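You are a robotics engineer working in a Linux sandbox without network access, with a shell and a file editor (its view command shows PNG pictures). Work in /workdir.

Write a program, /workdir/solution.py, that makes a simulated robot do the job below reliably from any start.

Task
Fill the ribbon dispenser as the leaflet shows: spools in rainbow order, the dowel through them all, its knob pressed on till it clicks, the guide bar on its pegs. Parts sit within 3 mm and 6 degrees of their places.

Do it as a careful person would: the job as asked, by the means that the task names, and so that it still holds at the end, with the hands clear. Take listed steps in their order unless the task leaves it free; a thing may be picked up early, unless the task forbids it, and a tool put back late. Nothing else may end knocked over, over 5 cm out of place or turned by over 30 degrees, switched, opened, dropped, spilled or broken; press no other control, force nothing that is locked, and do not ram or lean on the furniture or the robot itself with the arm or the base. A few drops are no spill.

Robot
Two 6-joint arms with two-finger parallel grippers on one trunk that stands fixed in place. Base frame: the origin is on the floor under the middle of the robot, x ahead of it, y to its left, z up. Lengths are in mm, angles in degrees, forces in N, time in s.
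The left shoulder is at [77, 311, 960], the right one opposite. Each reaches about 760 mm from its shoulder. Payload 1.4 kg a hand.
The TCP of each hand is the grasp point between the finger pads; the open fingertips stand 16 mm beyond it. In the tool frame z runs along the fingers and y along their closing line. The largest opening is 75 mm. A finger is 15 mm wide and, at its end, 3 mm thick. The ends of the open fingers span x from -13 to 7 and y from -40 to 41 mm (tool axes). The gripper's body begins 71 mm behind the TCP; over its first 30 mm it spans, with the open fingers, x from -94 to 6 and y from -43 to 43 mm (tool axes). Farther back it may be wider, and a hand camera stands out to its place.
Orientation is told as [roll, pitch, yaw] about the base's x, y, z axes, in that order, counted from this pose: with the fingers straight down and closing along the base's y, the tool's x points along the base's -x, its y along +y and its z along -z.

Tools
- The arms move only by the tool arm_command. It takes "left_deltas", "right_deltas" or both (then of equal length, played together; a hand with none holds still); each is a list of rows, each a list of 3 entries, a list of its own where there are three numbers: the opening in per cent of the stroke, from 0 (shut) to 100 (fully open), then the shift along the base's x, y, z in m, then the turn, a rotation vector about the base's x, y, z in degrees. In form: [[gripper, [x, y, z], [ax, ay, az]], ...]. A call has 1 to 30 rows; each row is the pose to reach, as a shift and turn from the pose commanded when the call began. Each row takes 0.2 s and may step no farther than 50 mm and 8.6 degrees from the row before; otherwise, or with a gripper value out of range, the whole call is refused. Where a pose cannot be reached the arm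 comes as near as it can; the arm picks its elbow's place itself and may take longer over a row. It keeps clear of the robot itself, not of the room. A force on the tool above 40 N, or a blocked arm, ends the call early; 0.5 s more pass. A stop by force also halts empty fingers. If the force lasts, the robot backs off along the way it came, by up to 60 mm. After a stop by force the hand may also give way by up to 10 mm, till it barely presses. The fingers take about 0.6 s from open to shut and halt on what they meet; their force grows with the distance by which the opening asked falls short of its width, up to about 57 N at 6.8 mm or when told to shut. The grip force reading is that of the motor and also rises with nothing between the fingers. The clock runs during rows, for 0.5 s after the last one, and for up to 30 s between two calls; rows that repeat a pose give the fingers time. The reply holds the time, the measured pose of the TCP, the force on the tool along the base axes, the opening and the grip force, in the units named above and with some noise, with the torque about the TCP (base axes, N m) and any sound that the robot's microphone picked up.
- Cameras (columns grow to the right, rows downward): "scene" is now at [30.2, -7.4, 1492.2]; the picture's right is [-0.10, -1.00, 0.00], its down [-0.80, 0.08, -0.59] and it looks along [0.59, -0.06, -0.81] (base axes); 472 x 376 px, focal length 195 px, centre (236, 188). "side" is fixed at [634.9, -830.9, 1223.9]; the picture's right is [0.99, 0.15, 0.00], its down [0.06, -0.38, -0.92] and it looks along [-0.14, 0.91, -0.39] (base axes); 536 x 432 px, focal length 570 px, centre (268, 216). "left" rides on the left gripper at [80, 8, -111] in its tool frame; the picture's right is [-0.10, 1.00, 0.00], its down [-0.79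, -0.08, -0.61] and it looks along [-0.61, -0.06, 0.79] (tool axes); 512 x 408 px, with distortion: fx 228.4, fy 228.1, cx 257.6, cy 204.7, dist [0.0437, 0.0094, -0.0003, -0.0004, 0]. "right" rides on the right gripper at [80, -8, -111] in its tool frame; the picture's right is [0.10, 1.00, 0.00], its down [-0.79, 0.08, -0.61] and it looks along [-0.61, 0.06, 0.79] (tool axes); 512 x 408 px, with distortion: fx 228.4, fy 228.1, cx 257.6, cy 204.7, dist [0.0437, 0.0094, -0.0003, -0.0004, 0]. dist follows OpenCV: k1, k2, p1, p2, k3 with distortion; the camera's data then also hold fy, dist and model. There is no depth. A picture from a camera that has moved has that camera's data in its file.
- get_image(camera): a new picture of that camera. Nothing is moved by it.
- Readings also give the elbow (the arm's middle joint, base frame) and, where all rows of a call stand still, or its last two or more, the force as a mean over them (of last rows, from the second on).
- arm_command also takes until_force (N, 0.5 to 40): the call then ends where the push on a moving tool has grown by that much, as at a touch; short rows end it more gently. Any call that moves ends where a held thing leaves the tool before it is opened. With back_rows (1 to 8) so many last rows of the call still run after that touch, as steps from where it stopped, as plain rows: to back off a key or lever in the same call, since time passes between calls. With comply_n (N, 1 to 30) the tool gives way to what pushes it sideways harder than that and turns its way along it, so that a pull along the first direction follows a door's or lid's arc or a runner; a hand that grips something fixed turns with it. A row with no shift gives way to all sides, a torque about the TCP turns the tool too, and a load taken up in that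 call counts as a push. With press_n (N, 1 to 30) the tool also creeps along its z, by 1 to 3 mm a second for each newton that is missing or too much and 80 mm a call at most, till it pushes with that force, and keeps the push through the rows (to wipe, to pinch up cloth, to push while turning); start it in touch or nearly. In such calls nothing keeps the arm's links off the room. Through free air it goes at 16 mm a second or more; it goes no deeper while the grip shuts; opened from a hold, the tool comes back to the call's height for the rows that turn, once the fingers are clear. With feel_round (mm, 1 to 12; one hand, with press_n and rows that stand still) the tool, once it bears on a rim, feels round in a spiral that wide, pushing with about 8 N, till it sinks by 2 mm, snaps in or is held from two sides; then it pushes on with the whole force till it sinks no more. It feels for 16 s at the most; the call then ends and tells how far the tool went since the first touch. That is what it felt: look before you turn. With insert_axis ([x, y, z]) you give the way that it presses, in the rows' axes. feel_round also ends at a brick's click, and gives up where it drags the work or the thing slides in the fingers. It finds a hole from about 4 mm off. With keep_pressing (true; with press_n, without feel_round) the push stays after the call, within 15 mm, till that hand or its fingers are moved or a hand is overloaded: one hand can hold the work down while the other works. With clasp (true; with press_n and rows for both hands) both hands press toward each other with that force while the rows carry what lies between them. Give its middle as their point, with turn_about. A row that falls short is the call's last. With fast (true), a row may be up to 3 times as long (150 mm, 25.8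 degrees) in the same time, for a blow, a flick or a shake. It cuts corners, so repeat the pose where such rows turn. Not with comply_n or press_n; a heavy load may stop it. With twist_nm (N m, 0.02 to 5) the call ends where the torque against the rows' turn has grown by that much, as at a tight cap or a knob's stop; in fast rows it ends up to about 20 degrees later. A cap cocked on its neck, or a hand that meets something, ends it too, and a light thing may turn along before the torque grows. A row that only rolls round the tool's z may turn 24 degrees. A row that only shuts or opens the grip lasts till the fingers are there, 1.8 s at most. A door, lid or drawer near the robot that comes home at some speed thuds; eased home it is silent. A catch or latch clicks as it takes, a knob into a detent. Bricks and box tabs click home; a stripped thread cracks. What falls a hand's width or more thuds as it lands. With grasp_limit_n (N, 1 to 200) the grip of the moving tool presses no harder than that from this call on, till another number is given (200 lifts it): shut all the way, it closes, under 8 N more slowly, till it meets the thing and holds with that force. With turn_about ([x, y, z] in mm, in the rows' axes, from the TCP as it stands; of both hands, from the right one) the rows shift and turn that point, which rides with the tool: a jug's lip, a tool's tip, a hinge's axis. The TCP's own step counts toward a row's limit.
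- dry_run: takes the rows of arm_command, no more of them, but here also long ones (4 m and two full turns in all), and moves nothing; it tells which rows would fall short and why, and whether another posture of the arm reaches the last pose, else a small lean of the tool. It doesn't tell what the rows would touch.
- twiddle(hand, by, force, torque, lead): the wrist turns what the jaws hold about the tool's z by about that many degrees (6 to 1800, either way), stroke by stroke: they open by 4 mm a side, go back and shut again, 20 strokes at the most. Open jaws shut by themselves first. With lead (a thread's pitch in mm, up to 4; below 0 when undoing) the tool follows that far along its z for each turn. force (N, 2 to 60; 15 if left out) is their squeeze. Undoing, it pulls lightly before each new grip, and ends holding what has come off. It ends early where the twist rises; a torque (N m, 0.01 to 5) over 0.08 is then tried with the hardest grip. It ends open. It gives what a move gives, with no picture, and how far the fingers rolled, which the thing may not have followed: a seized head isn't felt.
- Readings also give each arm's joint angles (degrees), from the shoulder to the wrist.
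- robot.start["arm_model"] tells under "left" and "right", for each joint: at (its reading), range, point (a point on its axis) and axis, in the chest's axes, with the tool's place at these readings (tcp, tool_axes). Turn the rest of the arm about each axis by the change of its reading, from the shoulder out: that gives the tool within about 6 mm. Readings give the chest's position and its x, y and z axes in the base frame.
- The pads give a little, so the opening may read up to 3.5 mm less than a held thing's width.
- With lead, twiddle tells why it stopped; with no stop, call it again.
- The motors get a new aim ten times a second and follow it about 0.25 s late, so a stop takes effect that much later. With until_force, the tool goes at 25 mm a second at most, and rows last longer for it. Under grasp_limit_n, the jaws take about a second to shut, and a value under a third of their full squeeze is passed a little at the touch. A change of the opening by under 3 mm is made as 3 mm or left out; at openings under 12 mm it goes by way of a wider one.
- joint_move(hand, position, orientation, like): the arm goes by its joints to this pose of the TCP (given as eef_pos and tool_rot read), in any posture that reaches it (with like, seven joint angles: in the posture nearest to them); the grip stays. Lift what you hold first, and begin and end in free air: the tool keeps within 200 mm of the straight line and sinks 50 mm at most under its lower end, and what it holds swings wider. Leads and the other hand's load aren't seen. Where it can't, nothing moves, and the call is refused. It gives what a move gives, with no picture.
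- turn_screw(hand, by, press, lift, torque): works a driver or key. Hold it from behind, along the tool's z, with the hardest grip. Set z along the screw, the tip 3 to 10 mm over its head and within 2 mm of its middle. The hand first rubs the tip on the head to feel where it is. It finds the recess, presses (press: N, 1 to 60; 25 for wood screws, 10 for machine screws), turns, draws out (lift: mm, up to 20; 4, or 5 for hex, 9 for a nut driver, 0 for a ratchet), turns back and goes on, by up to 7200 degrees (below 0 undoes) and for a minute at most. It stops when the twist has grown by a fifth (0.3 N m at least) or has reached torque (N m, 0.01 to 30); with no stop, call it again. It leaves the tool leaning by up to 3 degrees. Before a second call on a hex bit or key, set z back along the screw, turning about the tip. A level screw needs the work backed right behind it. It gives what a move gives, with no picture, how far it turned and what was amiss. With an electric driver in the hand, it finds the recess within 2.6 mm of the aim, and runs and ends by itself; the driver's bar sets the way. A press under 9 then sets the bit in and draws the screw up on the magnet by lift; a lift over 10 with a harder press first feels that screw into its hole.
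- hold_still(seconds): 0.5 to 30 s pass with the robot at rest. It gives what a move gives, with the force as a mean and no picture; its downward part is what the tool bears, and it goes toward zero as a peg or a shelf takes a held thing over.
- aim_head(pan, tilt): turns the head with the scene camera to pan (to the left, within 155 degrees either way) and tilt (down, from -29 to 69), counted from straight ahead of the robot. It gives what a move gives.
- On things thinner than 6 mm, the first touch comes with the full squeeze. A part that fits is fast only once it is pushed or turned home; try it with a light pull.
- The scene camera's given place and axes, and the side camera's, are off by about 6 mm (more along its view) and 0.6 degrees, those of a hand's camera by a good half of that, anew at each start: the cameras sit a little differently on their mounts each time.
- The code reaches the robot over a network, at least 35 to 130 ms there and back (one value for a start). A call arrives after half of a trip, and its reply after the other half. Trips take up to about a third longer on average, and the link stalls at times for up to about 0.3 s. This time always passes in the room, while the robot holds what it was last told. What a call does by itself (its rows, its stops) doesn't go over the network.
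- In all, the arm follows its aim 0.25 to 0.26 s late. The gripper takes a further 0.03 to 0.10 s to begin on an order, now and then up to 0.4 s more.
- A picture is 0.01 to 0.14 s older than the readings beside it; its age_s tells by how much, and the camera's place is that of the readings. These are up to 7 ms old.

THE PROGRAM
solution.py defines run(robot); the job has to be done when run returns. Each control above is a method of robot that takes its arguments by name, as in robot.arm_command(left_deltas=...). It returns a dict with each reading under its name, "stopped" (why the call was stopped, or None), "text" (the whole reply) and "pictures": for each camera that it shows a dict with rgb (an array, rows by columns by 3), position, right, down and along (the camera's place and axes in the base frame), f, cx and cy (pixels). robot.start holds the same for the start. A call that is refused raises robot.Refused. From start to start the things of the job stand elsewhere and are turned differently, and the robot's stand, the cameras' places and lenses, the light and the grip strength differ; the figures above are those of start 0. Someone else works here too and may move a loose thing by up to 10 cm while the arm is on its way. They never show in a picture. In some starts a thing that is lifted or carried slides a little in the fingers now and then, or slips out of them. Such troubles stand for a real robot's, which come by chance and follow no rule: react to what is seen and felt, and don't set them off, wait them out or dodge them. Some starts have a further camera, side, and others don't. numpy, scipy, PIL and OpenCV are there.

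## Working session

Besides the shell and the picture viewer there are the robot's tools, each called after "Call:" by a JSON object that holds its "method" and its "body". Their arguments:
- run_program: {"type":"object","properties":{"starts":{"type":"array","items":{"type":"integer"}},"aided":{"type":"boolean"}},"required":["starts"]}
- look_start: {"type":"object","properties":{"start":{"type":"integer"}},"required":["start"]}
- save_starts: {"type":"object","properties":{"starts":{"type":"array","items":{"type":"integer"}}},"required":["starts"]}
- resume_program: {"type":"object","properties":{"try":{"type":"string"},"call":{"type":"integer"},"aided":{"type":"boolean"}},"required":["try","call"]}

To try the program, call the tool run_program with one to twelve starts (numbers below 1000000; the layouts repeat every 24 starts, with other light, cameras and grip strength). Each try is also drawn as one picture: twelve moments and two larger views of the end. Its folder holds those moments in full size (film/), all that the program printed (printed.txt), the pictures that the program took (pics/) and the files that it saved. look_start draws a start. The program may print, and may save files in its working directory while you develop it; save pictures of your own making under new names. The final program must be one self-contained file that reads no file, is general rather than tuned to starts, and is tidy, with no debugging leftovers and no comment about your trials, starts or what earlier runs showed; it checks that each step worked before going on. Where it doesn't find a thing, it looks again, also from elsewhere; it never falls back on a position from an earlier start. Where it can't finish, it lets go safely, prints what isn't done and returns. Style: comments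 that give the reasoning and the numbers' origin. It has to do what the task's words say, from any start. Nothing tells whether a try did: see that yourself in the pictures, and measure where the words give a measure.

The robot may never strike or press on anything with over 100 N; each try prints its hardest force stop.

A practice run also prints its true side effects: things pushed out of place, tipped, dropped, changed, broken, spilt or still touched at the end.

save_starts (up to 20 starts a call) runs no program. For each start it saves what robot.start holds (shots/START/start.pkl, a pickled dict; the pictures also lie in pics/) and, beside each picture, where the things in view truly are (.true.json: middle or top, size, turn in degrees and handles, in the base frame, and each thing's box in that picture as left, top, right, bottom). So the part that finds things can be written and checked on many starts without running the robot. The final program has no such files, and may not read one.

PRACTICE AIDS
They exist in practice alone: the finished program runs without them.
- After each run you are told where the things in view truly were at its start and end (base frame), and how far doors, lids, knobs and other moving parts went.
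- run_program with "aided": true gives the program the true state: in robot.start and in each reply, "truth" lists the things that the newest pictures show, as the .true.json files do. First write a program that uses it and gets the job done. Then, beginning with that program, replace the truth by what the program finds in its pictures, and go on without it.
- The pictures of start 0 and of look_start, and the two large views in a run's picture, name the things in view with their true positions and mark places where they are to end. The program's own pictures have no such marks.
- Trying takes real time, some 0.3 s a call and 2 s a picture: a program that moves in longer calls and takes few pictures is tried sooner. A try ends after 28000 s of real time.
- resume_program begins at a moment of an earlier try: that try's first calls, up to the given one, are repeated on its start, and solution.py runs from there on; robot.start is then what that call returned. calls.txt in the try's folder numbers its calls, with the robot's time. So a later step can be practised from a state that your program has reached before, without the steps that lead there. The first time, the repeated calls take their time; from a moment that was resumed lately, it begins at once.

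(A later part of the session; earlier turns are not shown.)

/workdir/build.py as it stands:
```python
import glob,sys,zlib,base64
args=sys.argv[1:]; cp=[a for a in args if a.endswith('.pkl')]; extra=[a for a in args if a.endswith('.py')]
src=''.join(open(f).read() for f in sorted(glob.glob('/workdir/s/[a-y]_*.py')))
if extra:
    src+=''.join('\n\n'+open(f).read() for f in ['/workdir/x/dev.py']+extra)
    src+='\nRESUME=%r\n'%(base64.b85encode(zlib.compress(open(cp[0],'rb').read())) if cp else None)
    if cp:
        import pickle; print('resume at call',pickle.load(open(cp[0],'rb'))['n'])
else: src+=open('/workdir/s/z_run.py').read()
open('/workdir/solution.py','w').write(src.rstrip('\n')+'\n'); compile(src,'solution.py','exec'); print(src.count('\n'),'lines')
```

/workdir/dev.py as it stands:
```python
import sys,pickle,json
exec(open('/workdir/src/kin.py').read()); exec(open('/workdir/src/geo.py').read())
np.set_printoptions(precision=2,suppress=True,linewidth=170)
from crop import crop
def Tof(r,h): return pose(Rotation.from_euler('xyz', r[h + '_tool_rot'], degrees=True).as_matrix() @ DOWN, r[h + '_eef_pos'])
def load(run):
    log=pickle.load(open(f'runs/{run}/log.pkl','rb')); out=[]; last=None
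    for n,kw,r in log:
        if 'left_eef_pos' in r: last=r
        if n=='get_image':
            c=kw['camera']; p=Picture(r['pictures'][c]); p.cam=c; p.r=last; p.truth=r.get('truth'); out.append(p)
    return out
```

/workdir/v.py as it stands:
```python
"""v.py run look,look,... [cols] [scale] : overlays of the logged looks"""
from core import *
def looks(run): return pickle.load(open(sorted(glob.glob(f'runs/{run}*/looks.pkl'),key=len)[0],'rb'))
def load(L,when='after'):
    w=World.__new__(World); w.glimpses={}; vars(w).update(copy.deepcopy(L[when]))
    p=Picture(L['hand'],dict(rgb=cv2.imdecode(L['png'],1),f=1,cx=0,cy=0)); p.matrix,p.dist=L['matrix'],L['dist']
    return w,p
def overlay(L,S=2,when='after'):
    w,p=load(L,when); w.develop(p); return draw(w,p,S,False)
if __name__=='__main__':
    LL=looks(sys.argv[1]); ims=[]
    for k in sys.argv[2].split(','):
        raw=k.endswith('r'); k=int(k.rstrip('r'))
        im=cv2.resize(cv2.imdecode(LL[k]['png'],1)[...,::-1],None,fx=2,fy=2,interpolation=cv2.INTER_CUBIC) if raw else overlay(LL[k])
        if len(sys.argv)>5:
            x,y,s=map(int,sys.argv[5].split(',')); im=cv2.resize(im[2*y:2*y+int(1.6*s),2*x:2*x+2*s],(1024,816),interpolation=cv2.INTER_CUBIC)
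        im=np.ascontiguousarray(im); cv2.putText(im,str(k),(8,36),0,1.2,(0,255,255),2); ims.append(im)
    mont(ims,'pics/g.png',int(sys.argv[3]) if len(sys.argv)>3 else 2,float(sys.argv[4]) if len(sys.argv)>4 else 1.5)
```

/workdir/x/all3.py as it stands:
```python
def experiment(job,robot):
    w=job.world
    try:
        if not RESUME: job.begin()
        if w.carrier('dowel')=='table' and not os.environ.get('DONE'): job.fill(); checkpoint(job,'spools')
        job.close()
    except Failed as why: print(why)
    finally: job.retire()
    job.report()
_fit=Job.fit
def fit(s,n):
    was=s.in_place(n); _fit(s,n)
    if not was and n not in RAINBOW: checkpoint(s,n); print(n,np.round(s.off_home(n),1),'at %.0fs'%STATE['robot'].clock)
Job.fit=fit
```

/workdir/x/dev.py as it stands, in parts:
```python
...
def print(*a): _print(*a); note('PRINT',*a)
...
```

```bash
cd /workdir; export OMP_NUM_THREADS=1; grep -a "look#" runs/025_start121/log.txt | tail -12 | cut -c1-220; cat > /tmp/q.py <<'E'
from v import *
log=pickle.load(open('runs/025_start121/log.pkl','rb'))
last=None
for e in log:
    r=e[-1]
    for t in r.get('truth',[]):
        if 'yellow' in t['name']:
            s=json.dumps({k:v for k,v in t.items() if 'box' not in k})[:230]
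            if s!=last: print(e[0],s); last=s
E
python3 - < /tmp/q.py | tail -12
```

```text
241   620s look#82 r ('cradle',) cra 1.00/78, gre 0.79/42, blu 0.93/61, pur 0.98/60, dow 0.94/16 (1.4s)
245   632s look#83 r ('cradle',) cra 1.00/78, gre 0.80/40, blu 0.95/61, pur 0.98/59, dow 1.00/15 (1.2s)
248   637s look#84 r ('dowel',) cra 1.00/77, gre 0.85/41, blu 0.96/50, pur 0.98/41, bar 1.00/89, dow 1.00/29 (1.1s)
251   646s look#85 l ('bar',) cra 0.87/123, ora 0.69/59, yel 0.57/87, gre 0.52/77, blu 0.73/60, pur 0.88/41, bar 0.66/241 (5.2s)
253   650s look#86 l ('bar',) cra 0.93/121, ora 0.55/44 !29, gre 0.58/50, blu 0.85/41, pur 0.87/45, bar 0.71/235 (1.6s)
258   658s look#87 l ('cradle',) cra 0.84/31, red 0.77/53, ora 0.73/63 !15, yel 0.62/34, gre 0.67/18, bar 0.94/127, kno 0.84/25 (1.3s)
260   662s look#88 l ('bar',) cra 0.88/43, red 0.64/50, ora 0.80/51 !19, yel 0.62/24, bar 0.95/136, kno 0.86/36 (1.4s)
263   670s look#89 r ('cradle', 'bar') cra 0.88/48, gre 0.84/19, blu 0.93/30, pur 1.00/22, bar 0.97/92, dow 1.00/41 (0.8s)
265   673s look#90 l ('bar',) cra 0.91/45, red 0.66/53, ora 0.78/54, yel 0.72/18, bar 0.95/128, kno 0.86/37 (2.0s)
268   685s look#91 l ('bar',) cra 0.88/49, red 0.66/47, ora 0.67/52, yel 0.52/21, bar 0.84/121, kno 0.82/40 (1.1s)
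269   685s look#92 r ('cradle', 'bar') cra 0.87/52, gre 0.81/16, blu 0.97/29, pur 1.00/22, bar 0.84/105, dow 1.00/41 (2.6s)
273   694s look#93 l ('bar',) cra 0.91/45, red 0.75/55, ora 0.79/58, yel 0.65/31, bar 0.92/204, kno 0.94/36 (1.6s)
179 {"name": "yellow satin spool", "centre": [506.0, 207.0, 777.0], "size": [54.0, 54.0, 22.0], "yaw": -171.0, "tilt": 90, "foot_top_z": [750.0, 804.0]}
181 {"name": "yellow satin spool", "centre": [506.0, 207.0, 777.0], "size": [54.0, 54.0, 22.0], "yaw": -176.0, "tilt": 90, "foot_top_z": [749.0, 804.0]}
182 {"name": "yellow satin spool", "centre": [506.0, 207.0, 777.0], "size": [54.0, 54.0, 22.0], "yaw": -177.0, "tilt": 90, "foot_top_z": [749.0, 804.0]}
184 {"name": "yellow satin spool", "centre": [503.0, 207.0, 777.0], "size": [54.0, 54.0, 22.0], "yaw": -176.0, "tilt": 90, "foot_top_z": [749.0, 804.0]}
202 {"name": "yellow satin spool", "centre": [503.0, 207.0, 777.0], "size": [54.0, 54.0, 22.0], "yaw": -176.0, "tilt": 90, "foot_top_z": [750.0, 804.0]}
204 {"name": "yellow satin spool", "centre": [530.0, 209.0, 777.0], "size": [54.0, 54.0, 22.0], "yaw": -168.0, "tilt": 90, "foot_top_z": [750.0, 805.0]}
205 {"name": "yellow satin spool", "centre": [530.0, 209.0, 777.0], "size": [54.0, 54.0, 22.0], "yaw": -167.0, "tilt": 90, "foot_top_z": [750.0, 805.0]}
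207 {"name": "yellow satin spool", "centre": [530.0, 209.0, 777.0], "size": [54.0, 54.0, 22.0], "yaw": -167.0, "tilt": 90, "foot_top_z": [749.0, 804.0]}
238 {"name": "yellow satin spool", "centre": [530.0, 210.0, 777.0], "size": [54.0, 54.0, 22.0], "yaw": -167.0, "tilt": 90, "foot_top_z": [749.0, 804.0]}
239 {"name": "yellow satin spool", "centre": [530.0, 213.0, 777.0], "size": [54.0, 54.0, 22.0], "yaw": -167.0, "tilt": 90, "foot_top_z": [749.0, 804.0]}
271 {"name": "yellow satin spool", "centre": [533.0, 214.0, 777.0], "size": [54.0, 54.0, 22.0], "yaw": -169.0, "tilt": 90, "foot_top_z": [749.0, 804.0]}
272 {"name": "yellow satin spool", "centre": [533.0, 214.0, 777.0], "size": [54.0, 54.0, 22.0], "yaw": -156.0, "tilt": 90, "foot_top_z": [749.0, 804.0]}
```

```bash
cd /workdir; export OMP_NUM_THREADS=1; python3 v.py 025_start121 93r,85r 2 1.6 && echo ok
```

```text
ok
```

View /workdir/pics/g.png

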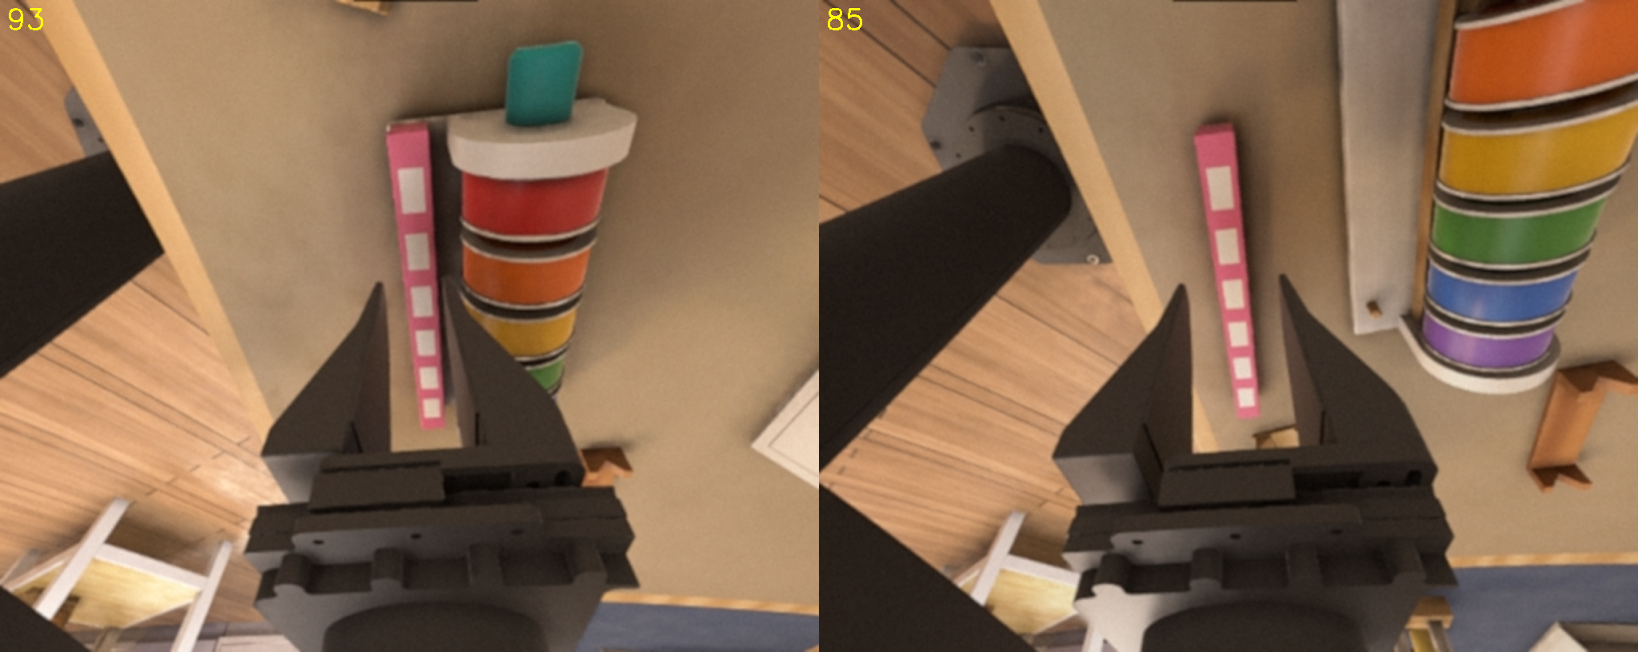

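```bash
cd /workdir; export OMP_NUM_THREADS=1; DONE=6 T=400 timeout 500 python3 fake.py 16 x/all3.py 2>&1 | tail; cp -r s old/s_026; python3 build.py x/all3.py
```

```text
--- layout 16
dowel [1.1 0. ] at 148s
knob: no grasp serves to put the knob in
knob [0. 0.] at 459s
bar [2. 0.] at 550s
The dispenser is filled.
sim 560s real 188s calls 251 wall 234
2768 lines
```

Call:
{"method": "run_program", "body": {"starts": [123,126,127,128,129,130,131,132,133,134,135,136], "aided": true}}

```text
start 123: the program ran to its end; ended at 693 s after 288 calls; force stops 0; side effects: none; picture: runs/026_start123/film.png
truly, at the start (base frame, mm): dispenser cradle middle [538.0, 92.0, 773.0], turned -73.0 degrees; red satin spool middle [529.0, -188.0, 774.0], turned -170.0 degrees; orange satin spool middle [448.0, 347.0, 774.0], turned -172.0 degrees; yellow satin spool middle [463.0, 240.0, 774.0], turned 8.0 degrees; green satin spool middle [520.0, -135.0, 774.0], turned 9.0 degrees; blue satin spool middle [455.0, 293.0, 774.0], turned -172.0 degrees; purple satin spool middle [538.0, -241.0, 774.0], turned 9.0 degrees; spool dowel middle [723.0, -181.0, 759.0], turned -40.0 degrees; guide bar middle [471.0, 69.0, 750.0], turned -84.0 degrees; end knob middle [726.0, 312.0, 750.0], turned -67.0 degrees; spool holder middle [455.0, 293.0, 749.0], turned -82.0 degrees; spool holder middle [529.0, -188.0, 749.0], turned -81.0 degrees
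truly, at the end (base frame, mm): dispenser cradle middle [567.0, 115.0, 773.0], turned -82.0 degrees; red satin spool middle [568.0, 185.0, 777.0], turned 8.0 degrees; orange satin spool middle [572.0, 159.0, 777.0], turned 8.0 degrees; yellow satin spool middle [576.0, 129.0, 777.0], turned -172.0 degrees; green satin spool middle [579.0, 103.0, 777.0], turned -172.0 degrees; blue satin spool middle [584.0, 75.0, 777.0], turned 8.0 degrees; purple satin spool middle [588.0, 48.0, 777.0], turned 8.0 degrees; spool dowel middle [578.0, 112.0, 776.0], turned 8.0 degrees; guide bar middle [532.0, 109.0, 758.0], turned -82.0 degrees; end knob middle [563.0, 218.0, 776.0], turned 8.0 degrees; spool holder middle [454.0, 293.0, 749.0], turned -83.0 degrees; spool holder middle [529.0, -188.0, 749.0], turned -81.0 degrees
purple: the right hand was held up 33 mm short
dowel [0.7 0. ] at 495s
knob [0. 0.] at 626s
bar [0.6 0.8] at 685s
The dispenser is filled.
real 1587s, 96 looks, 288 calls

start 126: the program ran to its end; ended at 789 s after 346 calls; force stops 0; side effects: none; picture: runs/026_start126/film.png
truly, at the start (base frame, mm): dispenser cradle middle [425.0, 357.0, 773.0], turned -24.0 degrees; red satin spool middle [615.0, 180.0, 774.0], turned -93.0 degrees; orange satin spool middle [214.0, 517.0, 774.0], turned -161.0 degrees; yellow satin spool middle [249.0, 415.0, 774.0], turned 19.0 degrees; green satin spool middle [561.0, 183.0, 774.0], turned 86.0 degrees; blue satin spool middle [231.0, 466.0, 774.0], turned -161.0 degrees; purple satin spool middle [669.0, 177.0, 774.0], turned 86.0 degrees; spool dowel middle [668.0, 318.0, 759.0], turned -7.0 degrees; guide bar middle [369.0, 230.0, 750.0], turned -15.0 degrees; end knob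 middle [290.0, 579.0, 750.0], turned 21.0 degrees; spool holder middle [231.0, 466.0, 749.0], turned -71.0 degrees; spool holder middle [615.0, 180.0, 749.0], turned -4.0 degrees
truly, at the end (base frame, mm): dispenser cradle middle [447.0, 359.0, 773.0], turned -34.0 degrees; red satin spool middle [396.0, 407.0, 777.0], turned 56.0 degrees; orange satin spool middle [418.0, 392.0, 777.0], turned 56.0 degrees; yellow satin spool middle [442.0, 375.0, 777.0], turned -124.0 degrees; green satin spool middle [465.0, 359.0, 777.0], turned -124.0 degrees; blue satin spool middle [487.0, 344.0, 777.0], turned -124.0 degrees; purple satin spool middle [511.0, 327.0, 777.0], turned 56.0 degrees; spool dowel middle [457.0, 365.0, 776.0], turned -124.0 degrees; guide bar middle [427.0, 329.0, 758.0], turned -34.0 degrees; end knob middle [368.0, 425.0, 776.0], turned 56.0 degrees; spool holder middle [228.0, 464.0, 749.0], turned -71.0 degrees
purple: the left hand was held up 35 mm short
dowel: the right hand was stopped (row 2 (row 2: the arm would meet the other arm; short by 5.0 mm and 1.0 degrees))
dowel [0.8 0. ] at 542s
knob [0. 0.] at 689s
bar [0.4 0.2] at 780s
The dispenser is filled.
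real 1798s, 123 looks, 346 calls

start 127: the program ran to its end; ended at 659 s after 260 calls; force stops 0; side effects: none; picture: runs/026_start127/film.png
truly, at the start (base frame, mm): dispenser cradle middle [438.0, 340.0, 773.0], turned -58.0 degrees; red satin spool middle [616.0, 135.0, 774.0], turned -129.0 degrees; orange satin spool middle [199.0, 496.0, 774.0], turned -137.0 degrees; yellow satin spool middle [272.0, 416.0, 774.0], turned 43.0 degrees; green satin spool middle [575.0, 170.0, 774.0], turned 51.0 degrees; blue satin spool middle [235.0, 456.0, 774.0], turned -137.0 degrees; purple satin spool middle [658.0, 101.0, 774.0], turned 51.0 degrees; spool dowel middle [697.0, 327.0, 759.0], turned 2.0 degrees; guide bar middle [351.0, 250.0, 750.0], turned -36.0 degrees; end knob middle [281.0, 570.0, 750.0], turned 147.0 degrees; spool holder middle [235.0, 456.0, 749.0], turned -47.0 degrees; ribbon dispenser leaflet middle [609.0, 607.0, 873.0], turned -34.0 degrees; spool holder middle [616.0, 135.0, 749.0], turned -39.0 degrees; dowel rest middle [700.0, 326.0, 751.0], turned -25.0 degrees
truly, at the end (base frame, mm): dispenser cradle middle [434.0, 347.0, 773.0], turned -59.0 degrees; red satin spool middle [407.0, 413.0, 777.0], turned -149.0 degrees; orange satin spool middle [422.0, 389.0, 777.0], turned -149.0 degrees; yellow satin spool middle [436.0, 365.0, 777.0], turned -149.0 degrees; green satin spool middle [451.0, 340.0, 777.0], turned -149.0 degrees; blue satin spool middle [465.0, 317.0, 777.0], turned -149.0 degrees; purple satin spool middle [480.0, 293.0, 777.0], turned -149.0 degrees; spool dowel middle [446.0, 349.0, 776.0], turned 31.0 degrees; guide bar middle [404.0, 328.0, 758.0], turned -59.0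 degrees; end knob middle [391.0, 440.0, 776.0], turned -149.0 degrees; spool holder middle [235.0, 455.0, 749.0], turned -47.0 degrees
dowel [0.5 0. ] at 485s
knob [0. 0.] at 584s
bar [0.8 0.8] at 642s
The dispenser is filled.
real 1572s, 88 looks, 260 calls

start 128: the program ran to its end; ended at 654 s after 265 calls; force stops 0; side effects: none; picture: runs/026_start128/film.png
truly, at the start (base frame, mm): dispenser cradle middle [569.0, 48.0, 773.0], turned -86.0 degrees; red satin spool middle [529.0, -179.0, 774.0], turned 173.0 degrees; orange satin spool middle [431.0, 263.0, 774.0], turned -140.0 degrees; yellow satin spool middle [500.0, 180.0, 774.0], turned 40.0 degrees; green satin spool middle [536.0, -125.0, 774.0], turned -7.0 degrees; blue satin spool middle [465.0, 221.0, 774.0], turned -140.0 degrees; purple satin spool middle [522.0, -232.0, 774.0], turned -7.0 degrees; spool dowel middle [745.0, -130.0, 759.0], turned -44.0 degrees; guide bar middle [470.0, 65.0, 750.0], turned -58.0 degrees; end knob middle [374.0, 178.0, 750.0], turned -99.0 degrees; grooved post middle [577.0, -548.0, 814.0], turned -79.0 degrees; grooved post middle [629.0, -538.0, 814.0], turned -79.0 degrees; spool holder middle [465.0, 221.0, 749.0], turned -50.0 degrees; spool holder middle [529.0, -179.0, 749.0], turned -97.0 degrees; grooved post middle [680.0, -528.0, 814.0], turned -79.0 degrees; post stand middle [654.0, -533.0, 751.0], turned 11.0 degrees
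truly, at the end (base frame, mm): dispenser cradle middle [565.0, 53.0, 773.0], turned -86.0 degrees; red satin spool middle [572.0, 125.0, 777.0], turned 4.0 degrees; orange satin spool middle [574.0, 96.0, 777.0], turned 4.0 degrees; yellow satin spool middle [575.0, 69.0, 777.0], turned 4.0 degrees; green satin spool middle [577.0, 40.0, 777.0], turned 4.0 degrees; blue satin spool middle [578.0, 12.0, 777.0], turned 4.0 degrees; purple satin spool middle [581.0, -17.0, 777.0], turned 4.0 degrees; spool dowel middle [576.0, 50.0, 776.0], turned 4.0 degrees; guide bar middle [530.0, 51.0, 758.0], turned -86.0 degrees; end knob middle [569.0, 156.0, 776.0], turned 4.0 degrees; spool holder middle [465.0, 220.0, 749.0], turned -50.0 degrees; spool holder middle [526.0, -177.0, 749.0], turned -97.0 degrees
dowel [0.9 0.1] at 480s
knob [0. 0.] at 583s
bar [0.4 0.6] at 642s
The dispenser is filled.
real 1543s, 85 looks, 265 calls

start 129: the program ran to its end; ended at 707 s after 292 calls; force stops 0; side effects: none; picture: runs/026_start129/film.png
truly, at the start (base frame, mm): dispenser cradle middle [563.0, 98.0, 773.0], turned -61.0 degrees; red satin spool middle [551.0, -198.0, 774.0], turned -162.0 degrees; orange satin spool middle [474.0, 343.0, 774.0], turned 176.0 degrees; yellow satin spool middle [466.0, 235.0, 774.0], turned -4.0 degrees; green satin spool middle [535.0, -146.0, 774.0], turned 18.0 degrees; blue satin spool middle [470.0, 289.0, 774.0], turned 176.0 degrees; purple satin spool middle [567.0, -249.0, 774.0], turned 18.0 degrees; spool dowel middle [750.0, -81.0, 759.0], turned -33.0 degrees; guide bar middle [500.0, 30.0, 750.0], turned -51.0 degrees; end knob middle [379.0, 421.0, 750.0], turned -109.0 degrees; spool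 holder middle [470.0, 289.0, 749.0], turned -94.0 degrees; spool holder middle [551.0, -198.0, 749.0], turned -72.0 degrees
truly, at the end (base frame, mm): dispenser cradle middle [582.0, 114.0, 773.0], turned -72.0 degrees; red satin spool middle [571.0, 185.0, 777.0], turned 18.0 degrees; orange satin spool middle [580.0, 157.0, 777.0], turned 18.0 degrees; yellow satin spool middle [588.0, 131.0, 777.0], turned 18.0 degrees; green satin spool middle [597.0, 105.0, 777.0], turned -162.0 degrees; blue satin spool middle [605.0, 78.0, 777.0], turned 18.0 degrees; purple satin spool middle [614.0, 51.0, 777.0], turned 18.0 degrees; spool dowel middle [593.0, 114.0, 776.0], turned 18.0 degrees; guide bar middle [549.0, 103.0, 758.0], turned -72.0 degrees; end knob middle [561.0, 215.0, 776.0], turned 18.0 degrees; spool holder middle [467.0, 289.0, 749.0], turned -94.0 degrees; spool holder middle [549.0, -199.0, 749.0], turned -73.0 degrees
dowel [0.8 0.1] at 471s
knob [0. 0.] at 605s
bar [0.4 0.5] at 698s
The dispenser is filled.
real 1628s, 94 looks, 292 calls

start 130: the program ran to its end; ended at 697 s after 282 calls; force stops 0; side effects: none; picture: runs/026_start130/film.png
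truly, at the start (base frame, mm): dispenser cradle middle [553.0, 22.0, 773.0], turned -63.0 degrees; red satin spool middle [526.0, -178.0, 774.0], turned 180.0 degrees; orange satin spool middle [437.0, 291.0, 774.0], turned -147.0 degrees; yellow satin spool middle [495.0, 200.0, 774.0], turned 33.0 degrees; green satin spool middle [526.0, -124.0, 774.0], turned -1.0 degrees; blue satin spool middle [466.0, 245.0, 774.0], turned -147.0 degrees; purple satin spool middle [525.0, -232.0, 774.0], turned -1.0 degrees; spool dowel middle [750.0, -133.0, 759.0], turned -44.0 degrees; guide bar middle [453.0, 49.0, 750.0], turned -80.0 degrees; end knob middle [584.0, 356.0, 750.0], turned 57.0 degrees; spool holder middle [466.0, 245.0, 749.0], turned -57.0 degrees; grooved post middle [577.0, -548.0, 814.0], turned -79.0 degrees; grooved post middle [629.0, -538.0, 814.0], turned -79.0 degrees; spool holder middle [526.0, -178.0, 749.0], turned -91.0 degrees; grooved post middle [680.0, -528.0, 814.0], turned -79.0 degrees
truly, at the end (base frame, mm): dispenser cradle middle [546.0, 35.0, 773.0], turned -66.0 degrees; red satin spool middle [527.0, 104.0, 777.0], turned 24.0 degrees; orange satin spool middle [539.0, 79.0, 777.0], turned 24.0 degrees; yellow satin spool middle [550.0, 53.0, 777.0], turned -156.0 degrees; green satin spool middle [562.0, 27.0, 777.0], turned -156.0 degrees; blue satin spool middle [572.0, 2.0, 777.0], turned 24.0 degrees; purple satin spool middle [584.0, -25.0, 777.0], turned 24.0 degrees; spool dowel middle [558.0, 36.0, 776.0], turned 24.0 degrees; guide bar middle [514.0, 21.0, 758.0], turned -66.0 degrees; end knob middle [515.0, 134.0, 776.0], turned 23.0 degrees; spool holder middle [465.0, 244.0, 749.0], turned -57.0 degrees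; spool holder middle [523.0, -177.0, 749.0], turned -91.0 degrees
dowel: the dowel is stuck 5 mm short
dowel: the dowel is stuck 4 mm short
dowel [0.7 0. ] at 531s
knob [0. 0.] at 626s
bar [0.5 0.8] at 685s
The dispenser is filled.
real 1606s, 92 looks, 282 calls

start 131: the program ran to its end; ended at 824 s after 335 calls; force stops 0; side effects: none; picture: runs/026_start131/film.png
truly, at the start (base frame, mm): dispenser cradle middle [516.0, 156.0, 773.0], turned -88.0 degrees; red satin spool middle [517.0, -117.0, 774.0], turned 158.0 degrees; orange satin spool middle [391.0, 404.0, 774.0], turned -157.0 degrees; yellow satin spool middle [434.0, 305.0, 774.0], turned 23.0 degrees; green satin spool middle [538.0, -67.0, 774.0], turned -22.0 degrees; blue satin spool middle [412.0, 354.0, 774.0], turned -157.0 degrees; purple satin spool middle [497.0, -167.0, 774.0], turned -22.0 degrees; spool dowel middle [724.0, -29.0, 759.0], turned -38.0 degrees; guide bar middle [439.0, 131.0, 750.0], turned -84.0 degrees; end knob middle [525.0, 512.0, 750.0], turned 3.0 degrees; grooved post middle [542.0, -442.0, 814.0], turned -79.0 degrees; spool holder middle [412.0, 354.0, 749.0], turned -67.0 degrees; grooved post middle [593.0, -432.0, 814.0], turned -79.0 degrees; grooved post middle [644.0, -422.0, 814.0], turned -79.0 degrees; post stand middle [619.0, -427.0, 751.0], turned 11.0 degrees; crown frame middle [603.0, -567.0, 749.0], turned -74.0 degrees
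truly, at the end (base frame, mm): dispenser cradle middle [512.0, 162.0, 773.0], turned -79.0 degrees; red satin spool middle [510.0, 234.0, 777.0], turned 11.0 degrees; orange satin spool middle [515.0, 206.0, 777.0], turned 11.0 degrees; yellow satin spool middle [521.0, 179.0, 777.0], turned 11.0 degrees; green satin spool middle [525.0, 151.0, 777.0], turned 11.0 degrees; blue satin spool middle [532.0, 123.0, 777.0], turned 11.0 degrees; purple satin spool middle [538.0, 95.0, 777.0], turned 11.0 degrees; spool dowel middle [524.0, 160.0, 776.0], turned -169.0 degrees; guide bar middle [478.0, 155.0, 758.0], turned -79.0 degrees; end knob middle [503.0, 265.0, 776.0], turned -168.0 degrees; spool holder middle [410.0, 354.0, 749.0], turned -67.0 degrees; grooved post middle [542.0, -442.0, 814.0], turned -79.0 degrees; grooved post middle [593.0, -432.0, 814.0], turned -79.0 degrees
dowel [1.3 0. ] at 615s
knob: the knob lies otherwise than planned
knob [0. 0.] at 753s
bar [0.5 2. ] at 814s
The dispenser is filled.
real 1827s, 113 looks, 335 calls

start 132: the program ran to its end; ended at 1004 s after 416 calls; force stops 0; side effects: none; picture: runs/026_start132/film.png
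truly, at the start (base frame, mm): dispenser cradle middle [479.0, 101.0, 773.0], turned -73.0 degrees; red satin spool middle [523.0, -226.0, 774.0], turned -149.0 degrees; orange satin spool middle [371.0, 355.0, 774.0], turned -147.0 degrees; yellow satin spool middle [430.0, 264.0, 774.0], turned 33.0 degrees; green satin spool middle [495.0, -180.0, 774.0], turned 31.0 degrees; blue satin spool middle [400.0, 310.0, 774.0], turned -147.0 degrees; purple satin spool middle [550.0, -273.0, 774.0], turned 30.0 degrees; spool dowel middle [603.0, -112.0, 759.0], turned -48.0 degrees; guide bar middle [412.0, -69.0, 750.0], turned 124.0 degrees; end knob middle [303.0, 424.0, 750.0], turned 32.0 degrees; spool holder middle [400.0, 310.0, 749.0], turned -57.0 degrees; grooved post middle [507.0, -548.0, 814.0], turned -79.0 degrees; grooved post middle [558.0, -538.0, 814.0], turned -79.0 degrees; grooved post middle [609.0, -528.0, 814.0], turned -79.0 degrees; post stand middle [583.0, -533.0, 751.0], turned 11.0 degrees; spool holder middle [523.0, -226.0, 749.0], turned -60.0 degrees
truly, at the end (base frame, mm): dispenser cradle middle [506.0, 108.0, 773.0], turned -82.0 degrees; red satin spool middle [506.0, 180.0, 777.0], turned 8.0 degrees; orange satin spool middle [511.0, 152.0, 777.0], turned 8.0 degrees; yellow satin spool middle [515.0, 125.0, 777.0], turned 8.0 degrees; green satin spool middle [519.0, 97.0, 777.0], turned 8.0 degrees; blue satin spool middle [523.0, 69.0, 777.0], turned 8.0 degrees; purple satin spool middle [526.0, 41.0, 777.0], turned 8.0 degrees; spool dowel middle [517.0, 106.0, 776.0], turned -172.0 degrees; guide bar middle [471.0, 103.0, 758.0], turned 98.0 degrees; end knob middle [502.0, 212.0, 776.0], turned 8.0 degrees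; spool holder middle [398.0, 308.0, 749.0], turned -56.0 degrees; grooved post middle [507.0, -548.0, 814.0], turned -79.0 degrees; spool holder middle [521.0, -227.0, 749.0], turned -60.0 degrees; grooved post middle [558.0, -538.0, 814.0], turned -79.0 degrees
dowel: the left hand was stopped (row 4 (row 4: the arm would meet the other arm; short by 35.0 mm and 3.0 degrees))
dowel: the right hand was stopped (row 2 (row 2: the arm would meet the other arm; short by 5.0 mm and 0.0 degrees))
dowel: the left hand was stopped (row 2 (row 2: the arm would meet the other arm; short by 5.0 mm and 0.0 degrees))
dowel [0.8 0. ] at 547s
knob: the left hand was stopped (stopped in row 27 (left hand): the arm was blocked (forearm on something outside); the commanded pose is now the measured one)
knob: the left hand was stopped (stopped in row 13 (left hand): the arm was blocked (forearm on something outside); the commanded pose is now the measured one)
knob: the left hand was stopped (stopped in row 11 (left hand): the arm was blocked (hand on something outside); the commanded pose is now the measured one)
knob: the left hand was stopped (stopped in row 10 (left hand): the arm was blocked (hand on something outside); the commanded pose is now the measured one)
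knob: the right hand was stopped (stopped in row 1 (right hand): the arm was blocked (hand on something outside); the commanded pose is now the measured one)
knob [0. 0.] at 924s
bar [0.3 1.3] at 990s
The dispenser is filled.
real 2021s, 122 looks, 416 calls

start 133: the program ran to its end; ended at 728 s after 281 calls; force stops 0; side effects: none; picture: runs/026_start133/film.png
truly, at the start (base frame, mm): dispenser cradle middle [540.0, 52.0, 773.0], turned -82.0 degrees; red satin spool middle [537.0, -201.0, 774.0], turned -152.0 degrees; orange satin spool middle [443.0, 295.0, 774.0], turned -172.0 degrees; yellow satin spool middle [458.0, 188.0, 774.0], turned 8.0 degrees; green satin spool middle [512.0, -154.0, 774.0], turned 27.0 degrees; blue satin spool middle [451.0, 242.0, 774.0], turned -172.0 degrees; purple satin spool middle [562.0, -249.0, 774.0], turned 27.0 degrees; spool dowel middle [695.0, -136.0, 759.0], turned -26.0 degrees; guide bar middle [477.0, -27.0, 750.0], turned -93.0 degrees; end knob middle [506.0, 415.0, 750.0], turned 4.0 degrees; spool holder middle [451.0, 242.0, 749.0], turned -82.0 degrees; grooved post middle [577.0, -548.0, 814.0], turned -79.0 degrees; grooved post middle [629.0, -538.0, 814.0], turned -79.0 degrees
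truly, at the end (base frame, mm): dispenser cradle middle [542.0, 61.0, 773.0], turned -83.0 degrees; red satin spool middle [543.0, 132.0, 777.0], turned 7.0 degrees; orange satin spool middle [548.0, 105.0, 777.0], turned 7.0 degrees; yellow satin spool middle [551.0, 77.0, 777.0], turned 7.0 degrees; green satin spool middle [554.0, 48.0, 777.0], turned 7.0 degrees; blue satin spool middle [558.0, 21.0, 777.0], turned 7.0 degrees; purple satin spool middle [561.0, -8.0, 777.0], turned 7.0 degrees; spool dowel middle [553.0, 58.0, 776.0], turned 7.0 degrees; guide bar middle [507.0, 56.0, 758.0], turned -83.0 degrees; end knob middle [540.0, 164.0, 776.0], turned 7.0 degrees; spool holder middle [449.0, 241.0, 749.0], turned -83.0 degrees; spool holder middle [536.0, -202.0, 749.0], turned -62.0 degrees
dowel [0.9 0. ] at 546s
knob: the left hand was stopped (row 10 (row 10: the arm would meet the robot's body; short by 15.0 mm and 4.0 degrees))
knob [0. 0.] at 654s
bar [0.4 0.2] at 719s
The dispenser is filled.
real 1640s, 91 looks, 281 calls

start 134: the program ran to its end; ended at 633 s after 255 calls; force stops 0; side effects: none; picture: runs/026_start134/film.png
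truly, at the start (base frame, mm): dispenser cradle middle [511.0, 68.0, 773.0], turned -57.0 degrees; red satin spool middle [469.0, -195.0, 774.0], turned -160.0 degrees; orange satin spool middle [388.0, 360.0, 774.0], turned -166.0 degrees; yellow satin spool middle [414.0, 255.0, 774.0], turned 14.0 degrees; green satin spool middle [450.0, -144.0, 774.0], turned 20.0 degrees; blue satin spool middle [401.0, 308.0, 774.0], turned -166.0 degrees; purple satin spool middle [487.0, -246.0, 774.0], turned 20.0 degrees; spool dowel middle [681.0, -161.0, 759.0], turned -57.0 degrees; guide bar middle [403.0, 31.0, 750.0], turned -50.0 degrees; end knob middle [522.0, 329.0, 750.0], turned 89.0 degrees; grooved post middle [507.0, -548.0, 814.0], turned -79.0 degrees; spool holder middle [401.0, 308.0, 749.0], turned -76.0 degrees; grooved post middle [558.0, -538.0, 814.0], turned -79.0 degrees; grooved post middle [609.0, -528.0, 814.0], turned -79.0 degrees; post stand middle [583.0, -533.0, 751.0], turned 11.0 degrees; spool holder middle [469.0, -195.0, 749.0], turned -70.0 degrees
truly, at the end (base frame, mm): dispenser cradle middle [514.0, 75.0, 773.0], turned -75.0 degrees; red satin spool middle [506.0, 146.0, 777.0], turned 15.0 degrees; orange satin spool middle [514.0, 118.0, 777.0], turned 15.0 degrees; yellow satin spool middle [521.0, 91.0, 777.0], turned -165.0 degrees; green satin spool middle [528.0, 65.0, 777.0], turned -164.0 degrees; blue satin spool middle [536.0, 37.0, 777.0], turned 15.0 degrees; purple satin spool middle [542.0, 9.0, 777.0], turned 15.0 degrees; spool dowel middle [526.0, 73.0, 776.0], turned -165.0 degrees; guide bar middle [480.0, 65.0, 758.0], turned -75.0 degrees; end knob middle [498.0, 177.0, 776.0], turned -165.0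 degrees; spool holder middle [399.0, 307.0, 749.0], turned -76.0 degrees; spool holder middle [468.0, -196.0, 749.0], turned -70.0 degrees; grooved post middle [507.0, -548.0, 814.0], turned -79.0 degrees; grooved post middle [558.0, -538.0, 814.0], turned -79.0 degrees
dowel [0.5 0.3] at 431s
knob [0. 0.] at 560s
bar [0.4 1.2] at 623s
The dispenser is filled.
real 1408s, 82 looks, 255 calls

start 135: the program ran to its end; ended at 705 s after 283 calls; force stops 0; side effects: none; picture: runs/026_start135/film.png
truly, at the start (base frame, mm): dispenser cradle middle [527.0, 137.0, 773.0], turned -53.0 degrees; red satin spool middle [531.0, -162.0, 774.0], turned -177.0 degrees; orange satin spool middle [393.0, 372.0, 774.0], turned -133.0 degrees; yellow satin spool middle [472.0, 298.0, 774.0], turned 47.0 degrees; green satin spool middle [528.0, -108.0, 774.0], turned 3.0 degrees; blue satin spool middle [432.0, 335.0, 774.0], turned -133.0 degrees; purple satin spool middle [534.0, -216.0, 774.0], turned 3.0 degrees; spool dowel middle [732.0, -115.0, 759.0], turned -34.0 degrees; guide bar middle [496.0, 53.0, 750.0], turned -43.0 degrees; end knob middle [495.0, 412.0, 750.0], turned 65.0 degrees; grooved post middle [542.0, -513.0, 814.0], turned -79.0 degrees; grooved post middle [593.0, -503.0, 814.0], turned -79.0 degrees; spool holder middle [432.0, 335.0, 749.0], turned -43.0 degrees; grooved post middle [644.0, -493.0, 814.0], turned -79.0 degrees; post stand middle [619.0, -498.0, 751.0], turned 11.0 degrees; crown frame middle [603.0, -638.0, 749.0], turned -74.0 degrees
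truly, at the end (base frame, mm): dispenser cradle middle [546.0, 163.0, 773.0], turned -74.0 degrees; red satin spool middle [537.0, 233.0, 777.0], turned 16.0 degrees; orange satin spool middle [545.0, 206.0, 777.0], turned 16.0 degrees; yellow satin spool middle [553.0, 181.0, 777.0], turned 16.0 degrees; green satin spool middle [560.0, 153.0, 777.0], turned -164.0 degrees; blue satin spool middle [569.0, 126.0, 777.0], turned 16.0 degrees; purple satin spool middle [576.0, 100.0, 777.0], turned 16.0 degrees; spool dowel middle [558.0, 162.0, 776.0], turned 16.0 degrees; guide bar middle [512.0, 153.0, 758.0], turned -74.0 degrees; end knob middle [527.0, 265.0, 776.0], turned 16.0 degrees; spool holder middle [432.0, 335.0, 749.0], turned -43.0 degrees; grooved post middle [542.0, -513.0, 814.0], turned -79.0 degrees; spool holder middle [529.0, -162.0, 749.0], turned -88.0 degrees
dowel [0.8 0. ] at 449s
knob [0. 0.] at 628s
bar [0.3 0.1] at 694s
The dispenser is filled.
real 1633s, 94 looks, 283 calls

start 136: the program ran to its end; ended at 920 s after 372 calls; force stops 0; side effects: none; picture: runs/026_start136/film.png
truly, at the start (base frame, mm): dispenser cradle middle [376.0, 406.0, 773.0], turned -20.0 degrees; red satin spool middle [512.0, 224.0, 774.0], turned -95.0 degrees; orange satin spool middle [47.0, 519.0, 774.0], turned -102.0 degrees; yellow satin spool middle [153.0, 497.0, 774.0], turned 78.0 degrees; green satin spool middle [458.0, 229.0, 774.0], turned 84.0 degrees; blue satin spool middle [100.0, 508.0, 774.0], turned -102.0 degrees; purple satin spool middle [565.0, 219.0, 774.0], turned 84.0 degrees; spool dowel middle [650.0, 386.0, 759.0], turned 19.0 degrees; guide bar middle [297.0, 366.0, 750.0], turned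 -28.0 degrees; end knob middle [211.0, 550.0, 750.0], turned 97.0 degrees; spool holder middle [100.0, 508.0, 749.0], turned -12.0 degrees; ribbon dispenser leaflet middle [528.0, 661.0, 873.0], turned -33.0 degrees; spool holder middle [512.0, 224.0, 749.0], turned -6.0 degrees
truly, at the end (base frame, mm): dispenser cradle middle [388.0, 410.0, 773.0], turned -32.0 degrees; red satin spool middle [334.0, 457.0, 777.0], turned 58.0 degrees; orange satin spool middle [357.0, 442.0, 777.0], turned -122.0 degrees; yellow satin spool middle [381.0, 427.0, 777.0], turned -122.0 degrees; green satin spool middle [406.0, 412.0, 777.0], turned -122.0 degrees; blue satin spool middle [429.0, 397.0, 777.0], turned 58.0 degrees; purple satin spool middle [453.0, 382.0, 777.0], turned -122.0 degrees; spool dowel middle [397.0, 417.0, 776.0], turned 58.0 degrees; guide bar middle [369.0, 380.0, 758.0], turned -32.0 degrees; end knob middle [306.0, 474.0, 776.0], turned 58.0 degrees; spool holder middle [100.0, 505.0, 749.0], turned -12.0 degrees; spool holder middle [512.0, 225.0, 749.0], turned -6.0 degrees
red: the cradle was not seen where it was expected
dowel: the left hand was held up 27 mm short
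dowel [1.3 0. ] at 582s
knob: the dowel lies otherwise than planned
knob [0. 0.] at 817s
bar [0.5 0.1] at 907s
The dispenser is filled.
real 1982s, 118 looks, 372 calls
```

```bash
cd /workdir; grep -an "PRINT" runs/026_start132/log.txt | cut -c1-120; grep -a "hardest press" runs/026_start132/log.txt | sed -E 's/.*(hardest press[^]]*).*/\1/' | uniq -c; for r in runs/02[456]_*; do echo -n "$r "; grep -a "hardest press" $r/log.txt | tail -1 | sed -E 's/.*hardest press([^]]*).*/\1/'; done | awk '{print $1,$(NF-1)}' | tr '\n' ' '
```

```text
221:185   455s PRINT dowel: the left hand was stopped (row 4 (row 4: the arm would meet the other arm; short by 35.0 mm 
225:187   458s PRINT dowel: the right hand was stopped (row 2 (row 2: the arm would meet the other arm; short by 5.0 mm 
245:196   471s PRINT dowel: the left hand was stopped (row 2 (row 2: the arm would meet the other arm; short by 5.0 mm a
292:225   547s PRINT dowel [0.8 0. ] at 547s
307:259   638s PRINT knob: the left hand was stopped (stopped in row 27 (left hand): the arm was blocked (forearm on som
348:308   748s PRINT knob: the left hand was stopped (stopped in row 13 (left hand): the arm was blocked (forearm on som
365:314   767s PRINT knob: the left hand was stopped (stopped in row 11 (left hand): the arm was blocked (hand on someth
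382:320   792s PRINT knob: the left hand was stopped (stopped in row 10 (left hand): the arm was blocked (hand on someth
453:381   924s PRINT knob: the right hand was stopped (stopped in row 1 (right hand): the arm was blocked (hand on somet
455:381   924s PRINT knob [0. 0.] at 924s
489:410   990s PRINT bar [0.3 1.3] at 990s
494:416  1004s PRINT The dispenser is filled.
runs/024_start110 runs/026_start135 
```

```bash
cd /workdir; grep -a "" runs/026_start132/log.txt | sed -n 292,460p | sed -E 's/ +/ /g; s/ \([0-9.]+s\)//; s/\[ /[/g; s/(red|ora|yel|gre|blu|pur) [0-9.]+\/[0-9]+( ![0-9]+)?,? ?//g' | grep -av "search " | cut -c1-210
```

```text
225 547s PRINT dowel [0.8 0. ] at 547s
228 556s look#64 r ('knob',) bar 0.65/98 MISS knob m:knob2
231 565s look#65 r ('knob',) MISS knob m:knob2
234 571s look#66 r ('knob',) cra 0.91/86, bar 0.64/185 MISS knob m:knob2
238 581s look#67 r ('knob',) MISS knob m:knob2
240 586s look#68 l ('knob',) cra 0.82/119 !17, dow 0.77/22 MISS knob m:knob2
242 591s look#69 l ('knob',) cra 0.93/55, bar 0.55/86 MISS knob m:knob2
245 598s look#70 r ('knob',) MISS knob m:knob2
248 603s look#71 r ('knob',) MISS knob m:knob2
251 611s look#72 l ('knob',) cra 0.96/94, bar 0.67/123 MISS knob m:knob2
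254 620s look#73 l ('knob',) cra 0.95/19, MISS knob m:knob2
257 629s look#74 l ('knob',) MISS knob m:knob2
258 637s REPLY ['the left forearm leant on something, up to 31 N', 'stopped in row 27 (left hand): the arm was blocked (forearm on something outside); the commanded pose is now the measured one']
259 638s PRINT knob: the left hand was stopped (stopped in row 27 (left hand): the arm was blocked (forearm on something outside); the commanded pose is now the measured one)
262 645s look#75 r ('knob',) bar 0.93/14, dow 1.00/20 MISS knob m:knob2
265 652s look#76 r ('knob',) cra 0.93/69, bar 1.00/22, dow 1.00/30 MISS knob m:knob2
268 658s look#77 r ('knob',) bar 0.96/27 MISS knob m:knob2
271 664s look#78 r ('knob',) cra 0.85/114, bar 0.73/152, dow 1.00/14 MISS knob m:knob2
273 669s look#79 r ('knob',) MISS knob m:knob2
276 676s look#80 r ('knob',) MISS knob m:knob2
278 681s look#81 l ('knob',) cra 0.94/139, bar 0.84/76 MISS knob m:knob2
280 685s look#82 r ('knob',) MISS knob m:knob2
282 689s look#83 l ('knob',) cra 0.81/111 MISS knob m:knob2
285 697s look#84 r ('knob',) cra 0.86/77, bar 0.85/94 MISS knob m:knob2
287 701s look#85 l ('knob',) cra 0.68/78, kno 1.00/14
287 701s slide_cradle
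287 701s park right
288 708s close_on left cradle 60 0
288 708s approach left cradle
291 713s look#86 l ('cradle',) cra 0.89/185, dow 0.71/21
292 716s slide l err [0.9 -1.1 0.3] 0.3° F [0.1 -0.1 0.2]
293 716s look#87 l ('cradle',) cra 0.86/152, dow 0.74/19
294 718s slide l err [1.4 -2.6 -0.3] 0.3° F [0.2 0.3 0.1]
295 720s set_grip l 0 -> 59.4
296 720s look#88 l ('cradle',) cra 0.62/85, dow 0.84/19
299 724s look#89 l ('cradle',) cra 0.63/87, dow 0.85/20
299 724s let_go left 75.0
300 726s set_grip l 75.0 -> 75.0
301 729s inspect cradle
301 729s viewpoint l worth 1.73 moves 30 eye [-9.02 48.05 209.78]
301 729s viewpoint r worth 1.07 moves 128 eye [55.77 -137.15 242.41]
304 733s look#90 l ('cradle',) cra 0.92/194, dow 0.76/25 m:bar1
304 733s fetch knob ['left']
304 733s inspect knob
304 733s viewpoint l worth 5.16 moves 68 eye [2.36 2.25 219.88]
304 733s viewpoint r worth 3.55 moves 196 eye [135.32 78.58 200.05]
306 739s look#91 l ('knob',) kno 1.00/24 m:bar1
306 739s park right
306 739s close_on left knob 22 0
306 739s approach left knob
307 746s REPLY ['the left forearm leant on something, up to 23 N', 'stopped in row 13 (left hand): the arm was blocked (forearm on something outside); the commanded pose is now the measured one']
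308 748s PRINT knob: the left hand was stopped (stopped in row 13 (left hand): the arm was blocked (forearm on something outside); the commanded pose is now the measured one)
308 748s park left
310 753s park right
310 753s park left
310 753s park right
310 753s fetch knob ['left']
310 753s inspect knob
310 753s viewpoint l worth 5.21 moves 55 eye [-6.36 -10.36 225.01]
310 753s viewpoint r worth 3.58 moves 175 eye [230.21 -9.75 364.35]
312 758s look#92 l ('knob',) kno 1.00/23 m:bar1
312 758s park right
312 758s close_on left knob 22 0
312 758s approach left knob
313 765s REPLY ['the left forearm leant on something, up to 13 N', 'stopped in row 11 (left hand): the arm was blocked (hand on something outside); the commanded pose is now the measured one']
314 767s PRINT knob: the left hand was stopped (stopped in row 11 (left hand): the arm was blocked (hand on something outside); the commanded pose is now the measured one)
314 767s park left
315 770s park right
315 770s park left
315 770s park right
315 770s fetch knob ['left']
315 770s inspect knob
315 770s viewpoint l worth 5.23 moves 51 eye [2.58 -14.03 220.16]
315 770s viewpoint r worth 3.63 moves 164 eye [229.09 -40.33 366.26]
318 781s look#93 l ('knob',) cra 0.89/129, kno 0.96/24 m:bar1
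318 781s park right
318 781s close_on left knob 22 0
318 781s approach left knob
319 790s REPLY ['the left forearm leant on something, up to 11 N', 'stopped in row 10 (left hand): the arm was blocked (hand on something outside); the commanded pose is now the measured one']
320 792s PRINT knob: the left hand was stopped (stopped in row 10 (left hand): the arm was blocked (hand on something outside); the commanded pose is now the measured one)
320 792s park left
322 796s park right
322 796s park left
322 796s park right
322 796s slide_cradle
322 796s park right
322 796s close_on left cradle 60 0
322 796s approach left cradle
325 809s look#94 l ('cradle',) cra 0.85/183, dow 0.60/15 m:bar1
326 812s slide l err [0.1 0.6 -0.5] 0.4° F [-0.5 0.2 0.3]
327 812s look#95 l ('cradle',) cra 0.89/160, dow 0.82/17 m:bar1
328 814s slide l err [-0.6 0.2 1.3] 0.2° F [0. 1. 0.]
329 816s set_grip l 0 -> 59.4
330 816s look#96 l ('cradle',) cra 0.68/84, dow 0.91/23 m:bar1
333 821s look#97 l ('cradle',) cra 0.56/84 !17, dow 0.74/19 m:bar1
333 821s let_go left 75.0
334 823s set_grip l 75.0 -> 75.0
335 826s inspect cradle
335 826s viewpoint l worth 1.75 moves 26 eye [-37.61 -1.84 210.46]
335 826s viewpoint r worth 1.08 moves 137 eye [50.33 -111.91 236.39]
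337 828s look#98 l ('cradle',) cra 0.79/177, m:bar2
337 828s fetch knob ['left']
337 828s inspect knob
337 828s viewpoint l worth 5.18 moves 61 eye [-12.59 5.46 223.39]
337 828s viewpoint r worth 3.96 moves 193 eye [86.19 -73.06 193.52]
340 836s look#99 l ('knob',) kno 1.00/23 m:bar2
340 836s park right
340 836s close_on left knob 22 0
340 836s approach left knob
344 850s look#100 l ('knob',) kno 0.96/23 m:bar2
345 852s slide l err [-1.8 -0.3 -0.2] 0.6° F [-0.7 -0.2 0.3]
346 852s look#101 l ('knob',) kno 0.89/19 m:bar2
347 854s slide l err [-0.4 0.4 1.2] 0.4° F [1.3 -0.1 0.1]
348 855s set_grip l 0 -> 20.4
349 857s seat_for knob held [-0.3 -0. 10.6] axis [0.64 -0. 0.77] seat [-102. 11. 37.]
349 857s approach left cradle
352 862s look#102 l ('cradle',) cra 0.82/111 !18, dow 0.72/18, kno 0.93/14 m:bar2
353 865s slide l err [0.7 -0.8 1. ] 0.4° F [-0.3 0. 0.5]
354 865s look#103 l ('knob',) cra 0.82/102, dow 0.71/17, kno 0.86/14 m:bar2
354 865s viewpoint r worth 0.84 moves 129 eye [86.5 -206.54 152.19]
357 873s look#104 r ('cradle', 'knob') cra 0.88/202 !20, dow 0.62/26, kno 1.00/16, bar 0.75/238
357 873s watch knob out -25.1 org [0.6 0.2] tip [0.6 0.1] sd [0.25 0.23 0.47] cradle [500.9 92.9] TRUE [-24.6 -0.7 -0.2]
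357 873s grip_dowel ['right'] [(<<run_path>.Grasps object at 0x7fadc3c08910>, [])] 20.0
357 873s close_on right dowel 22 0
357 873s approach right dowel
360 881s look#105 r ('dowel',) cra 0.96/113 !16, bar 0.97/163, dow 0.94/34
361 885s slide r err [-0.3 1.5 1.9] 1.6° F [0.8 0.1 0.7]
362 885s look#106 r ('dowel',) cra 0.99/108, bar 0.98/146, dow 0.91/33
363 888s slide r err [0.8 0.8 4.9] 1.4° F [0.2 0.4 0.3]
364 890s shake r dq [0.11 1.39 -3.36 3.29 0.46 -1.05] [0.1 0.4 0.3]
365 891s set_grip r 0 -> 20.8
366 891s look#107 r ('cradle',) cra 0.97/108, bar 0.97/154, dow 0.89/19
367 891s look#108 l ('knob',) cra 0.84/102, dow 0.82/17, kno 0.75/12
368 895s slide l err [2. -0.5 0.7] 0.1° F [0.7 1.9 -1.3]
369 895s look#109 l ('knob', 'cradle') cra 0.86/103, kno 0.85/13
370 903s hook l knob at [-6.1 -0.2 -1.2] TRUE [-6.4 0.3 -1.2]
372 907s look#110 l ('knob', 'cradle') cra 0.87/101 !16, MISS knob
373 907s look#111 r ('cradle',) cra 1.00/105, bar 0.97/153, dow 0.88/17
373 907s knob_out 2.6 knob at [-2.2 -0.1 -0.4] TRUE [-1.5 -0.3 -0.2]
373 907s squeeze left 20.0
374 914s REPLY ['heard: snap']
374 914s let_go left 32
375 915s set_grip l 32 -> 32.3
377 917s look#112 r ('cradle',) cra 0.98/108, bar 0.97/153 !43, dow 0.88/16
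377 917s let_go right 30.8
378 919s set_grip r 30.8 -> 30.7
380 922s REPLY ['stopped in row 1 (right hand): the arm was blocked (hand on something outside); the commanded pose is now the measured one']
381 924s PRINT knob: the right hand was stopped (stopped in row 1 (right hand): the arm was blocked (hand on something outside); the commanded pose is now the measured one)
381 924s CHECKPOINT knob
381 924s PRINT knob [0. 0.] at 924s
381 924s fetch bar
381 924s park right
```

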